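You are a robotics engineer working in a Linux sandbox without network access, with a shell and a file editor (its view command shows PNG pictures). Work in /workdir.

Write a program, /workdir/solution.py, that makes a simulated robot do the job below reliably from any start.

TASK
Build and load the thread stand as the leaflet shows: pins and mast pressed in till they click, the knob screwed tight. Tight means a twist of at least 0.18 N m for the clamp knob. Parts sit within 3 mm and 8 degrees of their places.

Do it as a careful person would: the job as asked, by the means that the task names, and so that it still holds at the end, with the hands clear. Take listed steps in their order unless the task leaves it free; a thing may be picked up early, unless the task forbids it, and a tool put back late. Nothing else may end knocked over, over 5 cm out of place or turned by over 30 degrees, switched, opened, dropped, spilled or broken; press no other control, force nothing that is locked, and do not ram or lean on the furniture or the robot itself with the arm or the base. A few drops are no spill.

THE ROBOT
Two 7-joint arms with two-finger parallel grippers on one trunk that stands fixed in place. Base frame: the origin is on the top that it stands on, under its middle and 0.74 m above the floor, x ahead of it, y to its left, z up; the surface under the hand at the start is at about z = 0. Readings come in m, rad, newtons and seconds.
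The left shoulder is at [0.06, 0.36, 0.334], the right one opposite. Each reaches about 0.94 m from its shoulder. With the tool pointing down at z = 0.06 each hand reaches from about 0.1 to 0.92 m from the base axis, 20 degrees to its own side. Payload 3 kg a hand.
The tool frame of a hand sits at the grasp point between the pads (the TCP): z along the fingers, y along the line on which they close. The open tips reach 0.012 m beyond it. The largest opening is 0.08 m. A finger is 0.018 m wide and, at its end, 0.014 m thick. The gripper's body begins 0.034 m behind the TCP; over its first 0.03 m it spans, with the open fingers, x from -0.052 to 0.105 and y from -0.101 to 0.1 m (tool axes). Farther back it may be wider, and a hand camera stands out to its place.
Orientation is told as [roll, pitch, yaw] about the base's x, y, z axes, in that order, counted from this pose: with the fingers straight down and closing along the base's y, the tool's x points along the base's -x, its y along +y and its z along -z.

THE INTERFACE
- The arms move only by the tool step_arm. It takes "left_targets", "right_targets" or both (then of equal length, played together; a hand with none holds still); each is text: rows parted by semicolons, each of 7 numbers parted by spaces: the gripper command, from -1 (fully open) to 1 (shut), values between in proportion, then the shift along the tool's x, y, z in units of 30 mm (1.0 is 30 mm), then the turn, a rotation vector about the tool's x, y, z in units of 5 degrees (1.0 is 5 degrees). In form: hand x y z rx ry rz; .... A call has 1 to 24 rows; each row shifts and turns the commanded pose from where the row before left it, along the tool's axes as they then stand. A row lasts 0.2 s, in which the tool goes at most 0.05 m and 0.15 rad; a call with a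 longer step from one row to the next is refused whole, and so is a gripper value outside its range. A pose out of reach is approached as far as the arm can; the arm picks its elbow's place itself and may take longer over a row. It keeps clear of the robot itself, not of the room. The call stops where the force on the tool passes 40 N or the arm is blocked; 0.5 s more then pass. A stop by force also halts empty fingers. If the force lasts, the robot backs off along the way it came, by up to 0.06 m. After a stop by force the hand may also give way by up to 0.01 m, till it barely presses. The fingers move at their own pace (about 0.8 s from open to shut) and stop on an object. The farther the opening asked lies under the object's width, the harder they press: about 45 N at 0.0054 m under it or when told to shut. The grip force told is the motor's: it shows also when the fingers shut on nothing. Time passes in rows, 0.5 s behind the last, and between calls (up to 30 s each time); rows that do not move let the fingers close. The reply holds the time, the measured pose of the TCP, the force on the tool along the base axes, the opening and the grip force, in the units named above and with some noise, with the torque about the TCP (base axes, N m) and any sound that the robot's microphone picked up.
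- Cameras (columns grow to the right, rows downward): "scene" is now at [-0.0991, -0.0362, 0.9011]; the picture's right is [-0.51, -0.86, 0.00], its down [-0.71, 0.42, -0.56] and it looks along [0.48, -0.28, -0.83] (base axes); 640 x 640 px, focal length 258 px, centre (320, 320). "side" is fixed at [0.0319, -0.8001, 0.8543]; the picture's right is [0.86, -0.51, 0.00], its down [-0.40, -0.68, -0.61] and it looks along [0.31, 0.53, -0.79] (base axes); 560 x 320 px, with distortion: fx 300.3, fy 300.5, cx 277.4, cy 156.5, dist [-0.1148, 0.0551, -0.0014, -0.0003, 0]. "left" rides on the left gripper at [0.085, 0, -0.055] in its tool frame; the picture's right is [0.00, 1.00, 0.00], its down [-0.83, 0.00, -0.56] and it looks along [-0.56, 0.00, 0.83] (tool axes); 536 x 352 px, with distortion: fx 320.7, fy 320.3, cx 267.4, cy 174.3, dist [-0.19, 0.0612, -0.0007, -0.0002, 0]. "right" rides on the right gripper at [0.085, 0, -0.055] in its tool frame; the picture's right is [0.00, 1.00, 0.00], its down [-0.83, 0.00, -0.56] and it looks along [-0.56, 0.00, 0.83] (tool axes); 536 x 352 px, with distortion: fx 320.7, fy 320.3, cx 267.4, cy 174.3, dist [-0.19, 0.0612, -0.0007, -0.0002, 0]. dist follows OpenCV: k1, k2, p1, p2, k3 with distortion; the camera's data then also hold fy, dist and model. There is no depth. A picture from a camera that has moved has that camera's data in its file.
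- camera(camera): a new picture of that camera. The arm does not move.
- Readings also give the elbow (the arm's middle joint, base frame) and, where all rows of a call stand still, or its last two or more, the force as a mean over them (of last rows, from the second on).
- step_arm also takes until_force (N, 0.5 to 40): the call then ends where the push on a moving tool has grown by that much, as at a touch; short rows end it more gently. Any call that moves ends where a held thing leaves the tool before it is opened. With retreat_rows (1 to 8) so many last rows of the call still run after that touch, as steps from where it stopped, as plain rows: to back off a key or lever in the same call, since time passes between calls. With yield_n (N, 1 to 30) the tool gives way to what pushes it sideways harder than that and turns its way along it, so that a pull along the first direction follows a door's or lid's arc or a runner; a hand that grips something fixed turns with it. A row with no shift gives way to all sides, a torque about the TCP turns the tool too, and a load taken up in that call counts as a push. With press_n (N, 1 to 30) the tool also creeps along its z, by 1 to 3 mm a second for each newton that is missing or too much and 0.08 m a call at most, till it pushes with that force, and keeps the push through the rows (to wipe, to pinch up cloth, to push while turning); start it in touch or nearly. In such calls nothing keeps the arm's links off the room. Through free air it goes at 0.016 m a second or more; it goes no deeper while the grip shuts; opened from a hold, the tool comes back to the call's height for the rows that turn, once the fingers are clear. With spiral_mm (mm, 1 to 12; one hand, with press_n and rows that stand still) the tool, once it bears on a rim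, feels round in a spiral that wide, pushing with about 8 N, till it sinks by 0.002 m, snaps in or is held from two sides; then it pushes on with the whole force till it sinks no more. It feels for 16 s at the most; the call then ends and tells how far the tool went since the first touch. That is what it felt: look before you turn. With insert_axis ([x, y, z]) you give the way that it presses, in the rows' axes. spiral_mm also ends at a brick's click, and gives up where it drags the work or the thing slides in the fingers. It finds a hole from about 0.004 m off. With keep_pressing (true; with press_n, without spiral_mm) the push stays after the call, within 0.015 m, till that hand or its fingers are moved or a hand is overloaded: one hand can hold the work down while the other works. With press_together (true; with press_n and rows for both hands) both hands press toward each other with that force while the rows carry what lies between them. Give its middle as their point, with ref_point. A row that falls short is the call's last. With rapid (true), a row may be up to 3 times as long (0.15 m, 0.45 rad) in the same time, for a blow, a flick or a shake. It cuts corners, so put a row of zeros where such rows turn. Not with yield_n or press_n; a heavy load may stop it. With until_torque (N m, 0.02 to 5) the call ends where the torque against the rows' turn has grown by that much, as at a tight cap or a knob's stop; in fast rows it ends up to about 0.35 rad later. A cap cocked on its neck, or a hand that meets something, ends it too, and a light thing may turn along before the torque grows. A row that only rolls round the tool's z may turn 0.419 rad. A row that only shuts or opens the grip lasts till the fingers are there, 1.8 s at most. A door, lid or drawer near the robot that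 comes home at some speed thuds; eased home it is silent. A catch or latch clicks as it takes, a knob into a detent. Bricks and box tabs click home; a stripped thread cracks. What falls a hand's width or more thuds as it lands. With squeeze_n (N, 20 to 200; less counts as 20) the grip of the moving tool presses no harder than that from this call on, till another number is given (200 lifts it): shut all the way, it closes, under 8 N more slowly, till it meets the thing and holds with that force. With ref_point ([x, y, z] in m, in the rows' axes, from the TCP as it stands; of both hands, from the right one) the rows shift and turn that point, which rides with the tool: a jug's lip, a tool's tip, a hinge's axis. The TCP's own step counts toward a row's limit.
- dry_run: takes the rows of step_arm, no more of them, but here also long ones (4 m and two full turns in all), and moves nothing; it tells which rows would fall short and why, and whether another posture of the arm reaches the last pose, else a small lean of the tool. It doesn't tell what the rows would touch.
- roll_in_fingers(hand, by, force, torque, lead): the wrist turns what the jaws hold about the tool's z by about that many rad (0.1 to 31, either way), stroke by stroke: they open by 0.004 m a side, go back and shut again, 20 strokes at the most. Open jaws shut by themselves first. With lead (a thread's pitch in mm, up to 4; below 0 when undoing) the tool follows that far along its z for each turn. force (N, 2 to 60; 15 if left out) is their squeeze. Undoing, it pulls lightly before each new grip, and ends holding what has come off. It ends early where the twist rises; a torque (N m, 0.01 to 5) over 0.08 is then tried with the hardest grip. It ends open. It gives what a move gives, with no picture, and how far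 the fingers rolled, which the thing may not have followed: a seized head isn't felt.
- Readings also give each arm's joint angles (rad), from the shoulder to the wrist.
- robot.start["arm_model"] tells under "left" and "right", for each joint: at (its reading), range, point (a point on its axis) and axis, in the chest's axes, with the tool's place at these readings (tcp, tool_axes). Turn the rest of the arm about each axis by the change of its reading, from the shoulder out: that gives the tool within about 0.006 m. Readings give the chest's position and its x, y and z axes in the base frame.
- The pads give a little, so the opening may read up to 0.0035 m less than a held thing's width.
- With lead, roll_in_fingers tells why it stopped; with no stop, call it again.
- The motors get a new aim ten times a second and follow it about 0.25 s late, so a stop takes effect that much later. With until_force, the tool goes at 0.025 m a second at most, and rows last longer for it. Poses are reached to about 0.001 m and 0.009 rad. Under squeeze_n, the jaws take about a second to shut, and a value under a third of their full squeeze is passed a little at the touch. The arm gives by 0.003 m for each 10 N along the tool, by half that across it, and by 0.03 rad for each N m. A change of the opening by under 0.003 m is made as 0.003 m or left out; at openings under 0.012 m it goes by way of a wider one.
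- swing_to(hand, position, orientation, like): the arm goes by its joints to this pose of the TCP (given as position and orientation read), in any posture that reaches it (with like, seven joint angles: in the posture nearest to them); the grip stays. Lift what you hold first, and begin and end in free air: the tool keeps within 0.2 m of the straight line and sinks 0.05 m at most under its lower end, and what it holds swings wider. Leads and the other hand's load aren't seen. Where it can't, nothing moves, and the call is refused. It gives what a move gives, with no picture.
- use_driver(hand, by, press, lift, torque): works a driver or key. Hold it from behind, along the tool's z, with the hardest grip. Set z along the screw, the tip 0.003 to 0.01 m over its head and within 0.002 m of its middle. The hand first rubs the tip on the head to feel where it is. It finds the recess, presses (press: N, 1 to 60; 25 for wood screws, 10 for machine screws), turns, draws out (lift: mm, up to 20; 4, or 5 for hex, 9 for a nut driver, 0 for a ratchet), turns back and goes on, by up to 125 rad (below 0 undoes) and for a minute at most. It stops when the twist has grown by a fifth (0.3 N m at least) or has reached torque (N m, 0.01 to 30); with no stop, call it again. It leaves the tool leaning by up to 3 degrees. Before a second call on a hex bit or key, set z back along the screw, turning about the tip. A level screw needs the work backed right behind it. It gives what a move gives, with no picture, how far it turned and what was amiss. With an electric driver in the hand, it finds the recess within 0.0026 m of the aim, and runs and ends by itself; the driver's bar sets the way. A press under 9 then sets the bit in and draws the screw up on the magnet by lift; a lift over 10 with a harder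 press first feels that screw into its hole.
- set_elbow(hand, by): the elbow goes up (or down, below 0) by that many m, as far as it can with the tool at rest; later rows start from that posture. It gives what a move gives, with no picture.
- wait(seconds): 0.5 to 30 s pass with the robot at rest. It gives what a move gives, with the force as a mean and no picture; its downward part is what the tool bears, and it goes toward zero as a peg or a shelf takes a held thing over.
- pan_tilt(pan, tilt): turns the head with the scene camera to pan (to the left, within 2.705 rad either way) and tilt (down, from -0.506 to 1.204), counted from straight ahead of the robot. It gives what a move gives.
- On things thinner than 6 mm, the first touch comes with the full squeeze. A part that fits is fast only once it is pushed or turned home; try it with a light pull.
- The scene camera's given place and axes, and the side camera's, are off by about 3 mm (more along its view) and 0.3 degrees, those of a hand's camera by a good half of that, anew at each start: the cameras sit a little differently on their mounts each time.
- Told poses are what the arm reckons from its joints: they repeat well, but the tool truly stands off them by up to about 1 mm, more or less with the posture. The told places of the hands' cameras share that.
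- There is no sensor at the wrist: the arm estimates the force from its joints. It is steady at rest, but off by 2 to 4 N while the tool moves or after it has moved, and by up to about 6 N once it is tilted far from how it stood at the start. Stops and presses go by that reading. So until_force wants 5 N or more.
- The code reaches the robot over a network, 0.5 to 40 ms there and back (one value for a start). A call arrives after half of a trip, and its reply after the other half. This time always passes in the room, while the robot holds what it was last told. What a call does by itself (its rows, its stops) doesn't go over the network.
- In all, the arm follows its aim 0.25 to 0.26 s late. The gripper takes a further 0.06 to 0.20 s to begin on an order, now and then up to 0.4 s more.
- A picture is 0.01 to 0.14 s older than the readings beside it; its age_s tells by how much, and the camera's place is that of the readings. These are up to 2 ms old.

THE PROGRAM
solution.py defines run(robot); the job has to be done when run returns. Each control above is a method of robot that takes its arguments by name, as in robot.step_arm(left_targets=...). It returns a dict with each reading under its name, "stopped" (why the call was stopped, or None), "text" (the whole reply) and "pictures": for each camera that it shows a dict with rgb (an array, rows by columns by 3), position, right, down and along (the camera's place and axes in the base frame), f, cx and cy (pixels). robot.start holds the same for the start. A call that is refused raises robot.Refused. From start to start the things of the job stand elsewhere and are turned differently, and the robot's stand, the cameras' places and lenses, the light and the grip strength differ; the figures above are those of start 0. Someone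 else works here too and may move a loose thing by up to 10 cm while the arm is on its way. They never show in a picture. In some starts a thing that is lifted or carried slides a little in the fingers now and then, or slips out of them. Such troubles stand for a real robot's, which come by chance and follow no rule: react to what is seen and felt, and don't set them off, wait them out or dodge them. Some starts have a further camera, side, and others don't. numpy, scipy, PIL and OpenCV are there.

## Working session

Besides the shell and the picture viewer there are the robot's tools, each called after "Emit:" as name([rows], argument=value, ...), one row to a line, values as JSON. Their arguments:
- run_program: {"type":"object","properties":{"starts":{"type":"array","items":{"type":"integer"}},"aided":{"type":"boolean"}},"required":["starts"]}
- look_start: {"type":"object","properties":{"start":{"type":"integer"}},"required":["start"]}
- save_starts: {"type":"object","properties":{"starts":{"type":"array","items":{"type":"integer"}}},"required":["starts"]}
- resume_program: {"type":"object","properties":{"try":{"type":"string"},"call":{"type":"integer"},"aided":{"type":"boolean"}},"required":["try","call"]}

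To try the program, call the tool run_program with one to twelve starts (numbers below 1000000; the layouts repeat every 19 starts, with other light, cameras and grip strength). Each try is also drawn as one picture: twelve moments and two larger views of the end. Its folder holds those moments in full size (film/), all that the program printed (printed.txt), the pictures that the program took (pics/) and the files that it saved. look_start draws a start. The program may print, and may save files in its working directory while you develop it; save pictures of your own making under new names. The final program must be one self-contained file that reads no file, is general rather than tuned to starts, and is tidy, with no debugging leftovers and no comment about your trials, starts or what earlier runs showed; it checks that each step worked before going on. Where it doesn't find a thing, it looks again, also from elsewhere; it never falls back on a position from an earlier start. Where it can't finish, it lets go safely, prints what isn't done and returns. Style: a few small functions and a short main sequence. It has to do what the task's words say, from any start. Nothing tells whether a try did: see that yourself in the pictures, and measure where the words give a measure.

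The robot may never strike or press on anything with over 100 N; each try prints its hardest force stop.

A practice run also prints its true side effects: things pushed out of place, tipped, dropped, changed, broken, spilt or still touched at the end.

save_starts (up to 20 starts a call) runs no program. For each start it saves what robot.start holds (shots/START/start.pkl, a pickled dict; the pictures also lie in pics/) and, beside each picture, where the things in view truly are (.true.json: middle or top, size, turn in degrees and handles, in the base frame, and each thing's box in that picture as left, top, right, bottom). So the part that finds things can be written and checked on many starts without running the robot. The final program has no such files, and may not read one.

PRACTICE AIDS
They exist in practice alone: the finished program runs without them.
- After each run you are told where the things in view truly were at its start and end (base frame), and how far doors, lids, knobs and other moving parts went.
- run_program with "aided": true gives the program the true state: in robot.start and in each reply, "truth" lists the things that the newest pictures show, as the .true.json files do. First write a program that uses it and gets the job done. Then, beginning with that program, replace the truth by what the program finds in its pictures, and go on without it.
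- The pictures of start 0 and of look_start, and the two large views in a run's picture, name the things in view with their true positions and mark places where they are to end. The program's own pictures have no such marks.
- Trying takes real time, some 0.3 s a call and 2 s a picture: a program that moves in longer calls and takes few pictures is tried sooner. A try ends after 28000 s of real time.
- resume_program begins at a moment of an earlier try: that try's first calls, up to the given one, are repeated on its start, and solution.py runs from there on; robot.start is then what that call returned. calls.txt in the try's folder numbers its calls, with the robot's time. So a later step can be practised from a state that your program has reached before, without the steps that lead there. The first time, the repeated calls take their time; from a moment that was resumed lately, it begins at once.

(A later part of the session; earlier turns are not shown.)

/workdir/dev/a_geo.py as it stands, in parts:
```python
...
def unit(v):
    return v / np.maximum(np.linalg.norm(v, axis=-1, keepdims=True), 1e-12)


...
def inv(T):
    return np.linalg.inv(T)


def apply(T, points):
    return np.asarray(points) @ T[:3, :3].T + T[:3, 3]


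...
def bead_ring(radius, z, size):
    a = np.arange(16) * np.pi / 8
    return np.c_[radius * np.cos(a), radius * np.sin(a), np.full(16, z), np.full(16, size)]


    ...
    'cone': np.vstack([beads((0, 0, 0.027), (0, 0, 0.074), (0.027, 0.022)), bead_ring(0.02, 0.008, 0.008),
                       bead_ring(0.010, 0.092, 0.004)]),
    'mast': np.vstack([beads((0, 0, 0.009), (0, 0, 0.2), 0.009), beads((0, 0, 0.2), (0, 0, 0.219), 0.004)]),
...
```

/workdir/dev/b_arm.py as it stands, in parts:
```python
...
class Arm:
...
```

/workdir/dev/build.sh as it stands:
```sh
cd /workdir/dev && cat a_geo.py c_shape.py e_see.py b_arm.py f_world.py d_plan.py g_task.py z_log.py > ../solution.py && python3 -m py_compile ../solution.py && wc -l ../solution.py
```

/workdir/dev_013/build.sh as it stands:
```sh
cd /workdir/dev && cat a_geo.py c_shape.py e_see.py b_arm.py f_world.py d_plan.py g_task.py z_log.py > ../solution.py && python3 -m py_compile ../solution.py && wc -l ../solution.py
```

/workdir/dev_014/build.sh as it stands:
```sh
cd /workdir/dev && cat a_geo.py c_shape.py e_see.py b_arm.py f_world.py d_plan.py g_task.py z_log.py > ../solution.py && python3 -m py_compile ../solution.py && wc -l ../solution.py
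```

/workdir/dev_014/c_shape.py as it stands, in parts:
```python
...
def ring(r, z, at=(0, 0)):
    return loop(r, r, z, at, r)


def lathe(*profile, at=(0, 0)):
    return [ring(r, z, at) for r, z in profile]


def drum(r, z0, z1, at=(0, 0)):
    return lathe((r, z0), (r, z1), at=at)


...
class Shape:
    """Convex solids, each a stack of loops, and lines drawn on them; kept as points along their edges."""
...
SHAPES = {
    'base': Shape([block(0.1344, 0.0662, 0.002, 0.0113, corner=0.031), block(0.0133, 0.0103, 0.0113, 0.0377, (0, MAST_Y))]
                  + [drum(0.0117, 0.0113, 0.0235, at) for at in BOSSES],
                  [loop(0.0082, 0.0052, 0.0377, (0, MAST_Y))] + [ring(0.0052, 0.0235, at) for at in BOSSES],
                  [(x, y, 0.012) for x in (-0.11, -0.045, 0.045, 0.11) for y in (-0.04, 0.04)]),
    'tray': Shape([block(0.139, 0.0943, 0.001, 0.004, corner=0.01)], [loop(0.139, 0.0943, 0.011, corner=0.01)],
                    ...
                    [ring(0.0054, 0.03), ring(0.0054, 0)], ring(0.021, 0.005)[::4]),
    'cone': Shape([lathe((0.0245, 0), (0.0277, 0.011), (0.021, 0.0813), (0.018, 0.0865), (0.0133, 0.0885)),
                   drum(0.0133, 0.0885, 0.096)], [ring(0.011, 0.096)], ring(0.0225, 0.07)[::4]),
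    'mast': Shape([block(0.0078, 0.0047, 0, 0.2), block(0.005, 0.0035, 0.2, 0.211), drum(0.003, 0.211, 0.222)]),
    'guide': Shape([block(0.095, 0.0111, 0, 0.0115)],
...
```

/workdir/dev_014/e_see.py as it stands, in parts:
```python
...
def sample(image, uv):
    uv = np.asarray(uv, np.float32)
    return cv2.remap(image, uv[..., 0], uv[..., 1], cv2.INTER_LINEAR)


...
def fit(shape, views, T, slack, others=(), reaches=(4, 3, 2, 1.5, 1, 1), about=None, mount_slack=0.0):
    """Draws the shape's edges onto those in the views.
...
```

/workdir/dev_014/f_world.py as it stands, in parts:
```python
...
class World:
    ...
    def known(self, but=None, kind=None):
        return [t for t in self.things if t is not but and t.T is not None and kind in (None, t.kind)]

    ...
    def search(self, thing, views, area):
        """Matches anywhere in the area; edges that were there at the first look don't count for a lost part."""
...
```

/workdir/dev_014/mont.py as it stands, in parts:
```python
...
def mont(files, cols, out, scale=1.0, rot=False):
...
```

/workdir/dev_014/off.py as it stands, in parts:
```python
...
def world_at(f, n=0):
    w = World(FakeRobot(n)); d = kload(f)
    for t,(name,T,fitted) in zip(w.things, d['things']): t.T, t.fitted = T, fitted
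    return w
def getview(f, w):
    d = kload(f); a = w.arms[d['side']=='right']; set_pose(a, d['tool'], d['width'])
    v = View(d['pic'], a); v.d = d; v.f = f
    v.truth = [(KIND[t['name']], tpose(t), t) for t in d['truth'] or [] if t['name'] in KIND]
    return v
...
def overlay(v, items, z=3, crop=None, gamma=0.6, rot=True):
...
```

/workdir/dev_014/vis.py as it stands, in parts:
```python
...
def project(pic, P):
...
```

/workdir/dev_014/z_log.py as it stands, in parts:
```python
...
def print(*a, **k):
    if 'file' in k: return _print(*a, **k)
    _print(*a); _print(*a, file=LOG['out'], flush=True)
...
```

```bash
cd /workdir; cat > dev/t11.py <<'E'
exec(open('/workdir/dev/off.py').read())
import re, collections
data=[]
for run in sorted(glob.glob('/workdir/runs/014_*')):
    lines=[l for l in open(run+'/log.txt') if ' see k' in l]
    cnt=collections.Counter(re.search(r'see (k\d+)',l).group(1) for l in lines)
    for l in lines:
        k,name=re.search(r'see (k\d+) ([a-z ]+?) (\d|nothing|-)',l).groups()[:2]
        if cnt[k]>1 or name.split()[-1] not in ('cone',): continue
        f=run+'/'+k+'.pkl'; w=world_at(f); v=getview(f,w); v.arm.mount=v.d['mount']
        c=[t for t in w.known() if t.name==name]
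        if not c: continue
        th=c[0]; body=Shape([lathe((0.0245, 0), (0.0277, 0.011), (0.0215, 0.076))])
        T=th.T.copy(); T[2,3]=0.029 if T[2,3]>.02 else T[2,3]
        T=fit(body,[v],T,[.002,.002,0,0,0,0])[0]
        data.append((v,T,v.pose))
print(len(data))
a=np.arange(48)*np.pi/24
rs=np.arange(.007,.023,.0005); zs=np.arange(.078,.101,.001); M=np.zeros((len(zs),len(rs)))
for v,T,P in data:
    for i,z in enumerate(zs):
        for j,r in enumerate(rs):
            p=np.c_[r*np.cos(a),r*np.sin(a),0*a+z]; uv=v.project(apply(inv(P)@T,p)); t=np.roll(uv,-1,0)-np.roll(uv,1,0); n=unit(t)[:,::-1]*[1,-1]
            g=np.linalg.norm(sample(v.dx,uv[None])[0]*n[:,:1]+sample(v.dy,uv[None])[0]*n[:,1:],axis=1)
            M[i,j]+=np.minimum(g,15).mean()/len(data)
print('    ',' '.join('%3d'%(r*1e4) for r in rs))
for z,m in zip(zs,M): print('%.3f'%z,' '.join('%3d'%(x*10) for x in m))
v,T,_=data[5]
mont([overlay(v,[(SHAPES['cone'],T)],z=4,crop=(500,500)) for v,T,_ in data[:44:8]],3,'/workdir/v/cone.png',1)
E
python3 dev/t11.py
```

```text
44
      70  75  80  84  89  94  99 104 109 114 119 124 129 134 139 144 149 154 159 164 169 174 179 184 189 194 199 204 209 214 219 224
0.078  29  30  32  31  30  30  31  30  29  27  26  26  28  29  29  30  29  27  27  26  26  26  25  25  26  27  28  33  41  47  48  44
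0.079  31  32  34  35  34  33  32  30  29  29  29  30  30  31  31  29  28  27  26  26  26  26  25  24  26  27  29  35  43  48  47  43
0.080  34  35  36  37  37  35  33  32  32  33  33  32  32  31  31  29  27  26  26  26  26  26  25  25  26  28  30  37  44  49  48  44
0.081  39  39  39  38  37  37  37  36  36  36  34  33  31  30  29  28  26  26  27  27  27  26  25  26  27  29  31  39  46  50  48  45
0.082  42  42  41  40  41  42  42  40  38  36  33  32  30  29  28  28  27  27  28  28  27  25  25  27  28  28  32  41  49  52  49  44
0.083  42  42  44  46  46  45  43  41  38  35  33  33  31  30  29  29  29  28  27  27  26  25  26  27  29  30  35  45  51  51  48  44
0.084  42  43  47  50  50  47  43  40  38  36  35  34  32  30  29  29  29  28  27  27  27  27  27  28  30  31  37  46  52  52  49  45
0.085  47  47  48  49  49  47  44  40  38  38  37  35  32  31  30  30  30  29  29  28  28  28  29  30  30  31  39  48  55  54  51  47
0.086  53  52  48  46  45  45  45  42  40  39  39  37  34  32  31  31  31  31  30  30  30  30  30  29  29  31  41  53  59  57  52  49
0.087  55  52  48  45  43  43  43  44  43  41  40  38  36  33  33  34  34  34  33  33  32  30  29  28  29  34  47  58  63  59  54  51
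0.088  54  53  50  47  45  44  43  43  43  43  41  39  39  37  37  38  37  37  36  34  31  30  29  30  32  40  54  63  65  61  56  52
0.089  52  54  53  50  47  46  45  43  42  41  42  43  45  45  43  41  39  38  36  33  32  32  32  32  36  46  59  68  68  62  55  49
0.090  46  49  52  51  49  48  48  47  45  43  45  49  51  51  47  42  40  39  37  35  34  34  35  36  41  54  67  73  69  58  48  42
0.091  40  42  46  50  51  51  53  54  54  53  52  52  50  49  47  45  43  41  39  38  36  36  38  42  49  63  74  75  62  48  40  35
0.092  39  38  41  46  53  58  59  61  64  63  60  53  47  44  45  48  48  45  44  41  40  41  44  50  60  71  76  67  49  38  34  33
0.093  38  38  39  43  52  61  69  72  71  67  59  52  47  45  44  46  50  52  49  47  47  49  53  58  68  73  67  50  38  34  32  30
0.094  42  40  41  46  52  58  65  72  75  72  65  54  47  46  45  46  49  55  58  59  59  60  59  65  66  63  52  40  34  30  29  28
0.095  46  45  48  54  57  52  46  54  74  84  78  58  52  52  51  50  48  50  60  76  78  68  63  60  57  49  41  35  31  29  29  29
0.096  52  54  56  56  51  47  44  44  59  83  90  74  60  57  57  55  52  50  55  80  92  76  60  52  46  40  35  33  31  29  28  29
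0.097  64  65  59  50  46  47  49  48  52  72  88  85  74  67  62  58  56  55  62  75  81  72  57  47  42  38  35  32  29  29  28  29
0.098  68  67  59  52  49  51  54  54  58  72  84  84  79  71  62  59  61  65  68  67  64  60  56  47  40  36  34  33  30  29  29  28
0.099  65  64  63  60  59  61  63  64  68  79  83  76  71  68  66  66  65  63  60  58  56  53  50  47  42  37  33  31  30  30  30  29
0.100  72  67  68  71  73  74  78  76  75  82  81  72  65  66  68  65  60  55  52  53  51  48  45  44  43  40  36  32  29  29  29  29
0.101  74  83  84  86  89  89  85  83  80  82  80  71  66  63  59  55  53  52  51  49  46  44  41  40  40  38  36  34  31  29  29  29
```

View /workdir/v/cone.png

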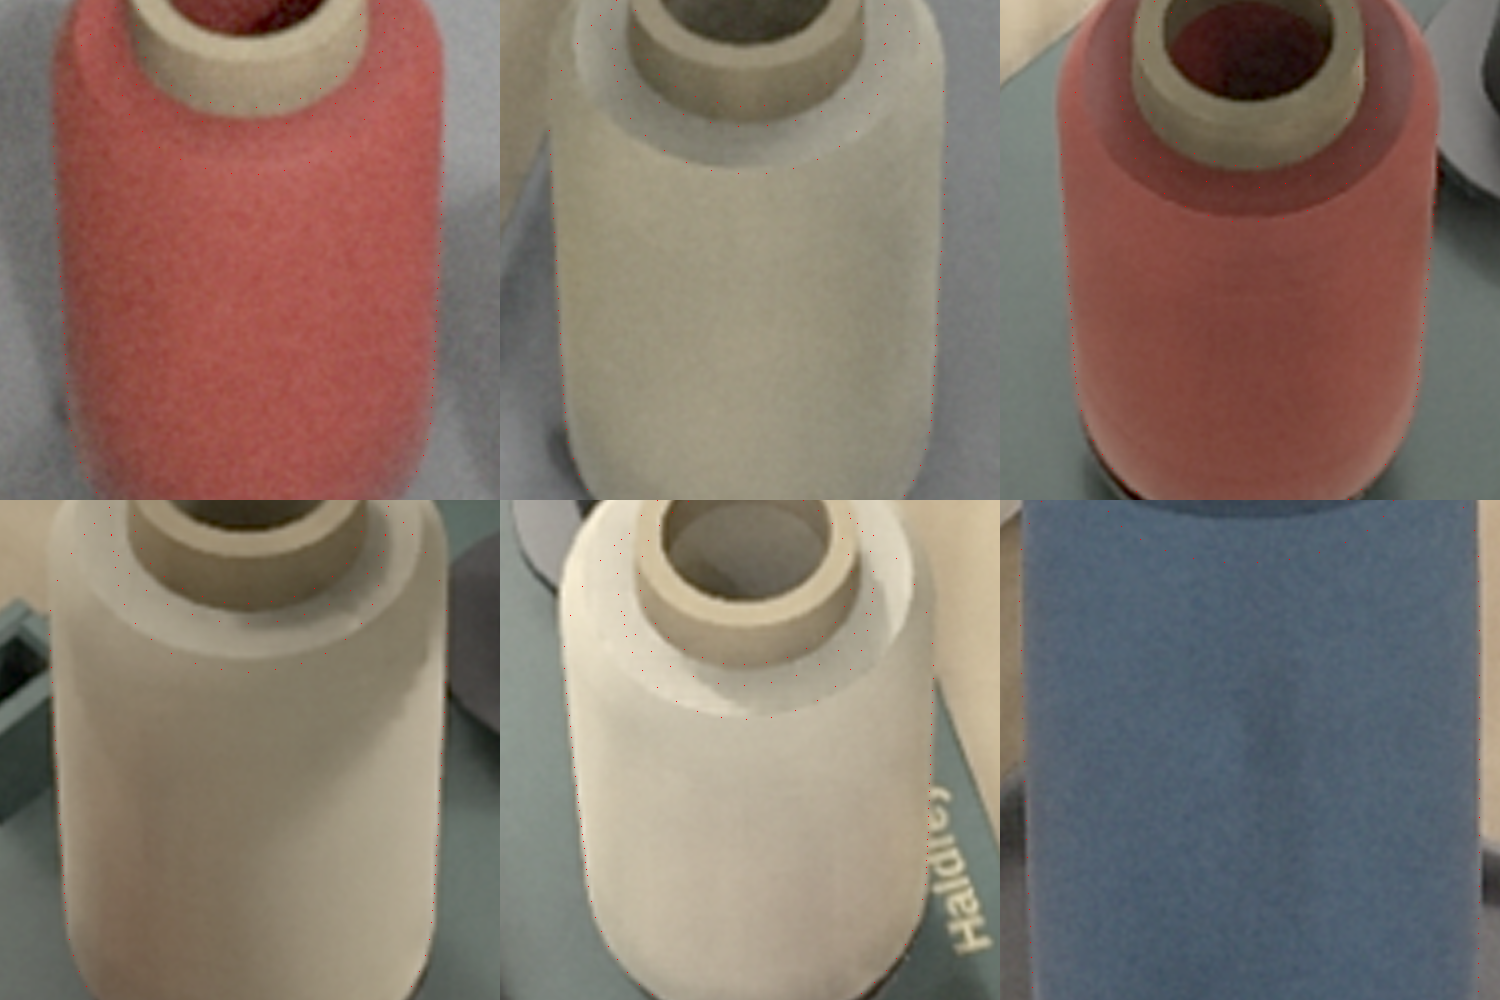

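```bash
cd /workdir; sed -i 's/rs=np.arange(.007,.023,.0005); zs=np.arange(.078,.101,.001)/rs=np.arange(.007,.015,.0004); zs=np.arange(.098,.110,.0007)/; s/%.3f.%z/%.4f'"'"'%z/' dev/t11.py; python3 dev/t11.py
```

```text
44
      70  74  78  82  86  90  94  98 102 106 110 114 118 122 126 130 134 138 142 146
0.0980  68  68  63  56  51  49  51  53  55  54  58  69  80  85  83  79  72  65  60  59
0.0987  66  66  63  60  57  55  57  60  61  60  65  75  83  82  77  74  70  66  64  63
0.0994  66  64  63  63  63  65  66  67  69  70  72  78  83  79  72  69  67  67  68  68
0.1001  72  69  68  70  72  75  75  79  79  76  76  81  83  77  70  65  66  67  67  63
0.1008  75  80  79  79  83  86  87  87  83  81  79  81  81  76  70  66  64  62  59  57
0.1015  70  84  98 105 103  94  86  82  84  87  86  85  85  77  69  63  59  54  51  51
0.1022  61  88 116 134 130 104  74  63  76  95 105 101  85  69  62  56  50  47  46  47
0.1029  58  90 127 139 136 114  70  53  72 101 111 102  81  66  56  50  45  44  44  44
0.1036  65  86 114 125 123 104  76  68  77  93  97  92  75  64  56  51  47  44  43  43
0.1043  70  81  95 104 101  90  84  81  77  80  82  77  69  63  58  53  49  47  46  44
0.1050  69  75  79  81  83  80  77  76  74  72  70  65  61  61  60  57  52  49  46  45
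0.1057  64  66  69  71  68  69  70  69  70  68  64  59  55  54  55  57  55  51  48  46
0.1064  63  62  63  63  61  60  62  63  65  64  62  57  54  51  51  52  52  50  48  47
0.1071  59  59  58  57  57  56  57  59  60  60  59  56  53  51  50  49  49  49  48  46
0.1078  56  56  54  53  55  55  56  56  55  54  54  54  53  52  50  50  49  46  45  45
0.1085  55  53  51  51  52  53  54  52  50  50  49  51  52  52  50  50  50  47  44  42
0.1092  53  51  49  49  51  51  51  49  47  45  47  49  49  49  49  48  48  47  46  43
0.1099  50  47  47  47  48  49  48  46  45  43  44  46  47  47  47  46  45  45  45  43
```

```bash
cd /workdir
python3 - <<'E'
s=open('dev/c_shape.py').read()
old=s[s.index("    'cone': Shape"):s.index("    'mast': Shape")]
s=s.replace(old,"""    'cone': Shape([lathe((0.0245, 0), (0.0277, 0.011), (0.0204, 0.088), (0.0169, 0.096)), drum(0.011, 0.096, 0.1028)],
                  [ring(0.0084, 0.1028), ring(0.0169, 0.096)], ring(0.0225, 0.07)[::4]),
""")
open('dev/c_shape.py','w').write(s)
s=open('dev/a_geo.py').read()
s=s.replace("bead_ring(0.010, 0.092, 0.004)]","bead_ring(0.013, 0.091, 0.005), bead_ring(0.008, 0.1, 0.003)]")
open('dev/a_geo.py','w').write(s)
E
sed -i 's/z=4,crop=(500,500)/z=2,crop=(400,500)/' dev/t11.py
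python3 dev/t10.py | grep cone; python3 dev/t9.py | grep cone; sed -n '/def descend/,/def grip/p' dev/b_arm.py
```

```text
('cone', 'ring', np.float64(0.0), np.float64(0.025)) len 793 merit 0.60 offset px -0.66
('cone', 'ring', np.float64(0.011), np.float64(0.028)) len 4154 merit 0.73 offset px -0.05
('cone', 'ring', np.float64(0.096), np.float64(0.011)) len 3267 merit 0.21 offset px 1.70
('cone', 'ring', np.float64(0.096), np.float64(0.017)) len 11354 merit 0.61 offset px 0.10
('cone', 'side', 0.0, 0) len 128 merit 0.48 offset px -0.67
('cone', 'side', 0.01, 0) len 337 merit 0.64 offset px -0.25
('cone', 'side', 0.02, 0) len 846 merit 0.68 offset px 0.05
('cone', 'side', 0.03, 0) len 698 merit 0.71 offset px 0.04
('cone', 'side', 0.04, 0) len 759 merit 0.76 offset px 0.03
('cone', 'side', 0.05, 0) len 1122 merit 0.77 offset px -0.03
('cone', 'side', 0.06, 0) len 935 merit 0.77 offset px -0.21
('cone', 'side', 0.07, 0) len 1391 merit 0.73 offset px -0.35
('cone', 'side', 0.08, 0) len 1167 merit 0.70 offset px -0.51
('cone', 'side', 0.09, 0) len 3438 merit 0.51 offset px 0.53
('cone', 'side', 0.1, 0) len 13599 merit 0.75 offset px -0.16
cone 23 true 0.46/0.6 0.49/0.6 0.52/0.6 0.54/0.6 0.56/0.5 0.58/0.7 0.59/0.7 117k039 med 0.61 | mincol 0.45 | false 0.22/0.3 0.12/0.2 0.11/0.7 0.10/0.5 0.10/0.3
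cone* 21 true 0.49/0.6 0.51/0.6 0.56/0.7 0.58/0.6 0.58/0.6 0.59/0.6 0.61/0.8 117k041 med 0.62 | mincol 0.51 | false 0.17/0.5 0.14/0.8 0.11/0.2 0.11/0.3 0.10/0.1
    def descend(self, T, heights, force=6, tip=(0, 0, 0)):
        """Comes down through these heights over T till it bears on something, each step taking out the last one's error
        at the point `tip` of the tool's frame."""
        for goal in (raised(T, height) for height in heights):
            if self.follow([goal], 0.005, until_force=force)['stopped']:
                break
            error = apply(self.pose, tip) - apply(goal, tip)
            note('  step', 1000 * error) if LOG.get('steps') else 0  # DEV
            self.command = pose(goal[:3, 3] + error, goal[:3, :3])
        self.command = pose(self.pose[:3, 3], self.command[:3, :3])

    def grip(self, opening, **options):
```

```bash
cd /workdir; grep -h -o "stopped in row[^]]*" runs/014_start*/calls_full.txt | sed 's/[-0-9.]\+/#/g' | sort | uniq -c | sort -rn | cut -c1-420; grep -h "roll_in" runs/014_start132/calls_full.txt runs/014_start114/calls_full.txt | cut -c1-130,230-560; grep -h -o "[^'\"]*short[^'\"]*" runs/014_start*/calls_full.txt | sed 's/[-0-9.]\+/#/g' | sort | uniq -c | sort -rn | cut -c1-300 | head
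```

```text
     60 stopped in row # (left hand): the force on the tool changed by as much as was asked; the commanded pose now lies on the row's line, as far along as the tool got"
     50 stopped in row # (right hand): the force on the tool changed by as much as was asked; the commanded pose now lies on the row's line, as far along as the tool got"
      5 stopped in row # (left hand): it sank and bears again, or is held from two sides; the commanded pose is now the measured one'
      4 stopped in row # (right hand): it sank and bears again, or is held from two sides; the commanded pose is now the measured one'
      3 stopped in row # (right hand): the force on the tool passed its limit at # N (the readings are from after the stop); the commanded pose is now the measured one'
      1 stopped in row # (right hand): the arm was blocked (forearm on something outside); the commanded pose is now the measured one'
785.1 roll_in_fingers right {'hand': 'right', 'by': 12, 'lead': 1.0, 'torque': 0.3} [0.2097, -0.0497, 0.2428] [-0.012, -0.009, -0.98, 0.6159] ['fingers rolled: 12.008', 'strokes: 5']
834.8 roll_in_fingers right {'hand': 'right', 'by': 12, 'lead': 1.0, 'torque': 0.3} [0.2102, -0.0498, 0.2409] [-0.022, 0.005, -0.02, 0.636] ['fingers rolled: 12.008', 'strokes: 5']
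886.1 roll_in_fingers right {'hand': 'right', 'by': 12, 'lead': 1.0, 'torque': 0.3} [0.21, -0.0496, 0.238] [-0.03, 0.011, 0.551] [44] ['fingers rolled: 12.008', 'strokes: 5']
911.3 roll_in_fingers right {'hand': 'right', 'by': 12, 'lead': 1.0, 'torque': 0.3} [0.2097, -0.0496, 0.2377] [0.0, 0.026, 1.398] .649] ['fingers rolled: 2.007', 'strokes: 4', 'stopped: the twist at the wrist rose to the torque asked for']
620.5 roll_in_fingers right {'hand': 'right', 'by': 12, 'lead': 1.0, 'torque': 0.3} [0.3026, -0.2433, 0.2435] [0.009, 0.004, -1.320.5681] ['fingers rolled: 12.008', 'strokes: 5']
670.9 roll_in_fingers right {'hand': 'right', 'by': 12, 'lead': 1.0, 'torque': 0.3} [0.3026, -0.2433, 0.2407] [0.009, -0.005, -0.7, 0.5789] ['fingers rolled: 12.008', 'strokes: 5']
720.3 roll_in_fingers right {'hand': 'right', 'by': 12, 'lead': 1.0, 'torque': 0.3} [0.302, -0.2432, 0.2385] [0.003, -0.012, -0.2089, 0.5649] ['fingers rolled: 12.008', 'strokes: 5']
746.9 roll_in_fingers right {'hand': 'right', 'by': 12, 'lead': 1.0, 'torque': 0.3} [0.3025, -0.2431, 0.2381] [0.002, -0.017, 0.1206, 0.5741] ['fingers rolled: 2.234', 'strokes: 4', 'stopped: the twist at the wrist rose to the torque asked for']
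```

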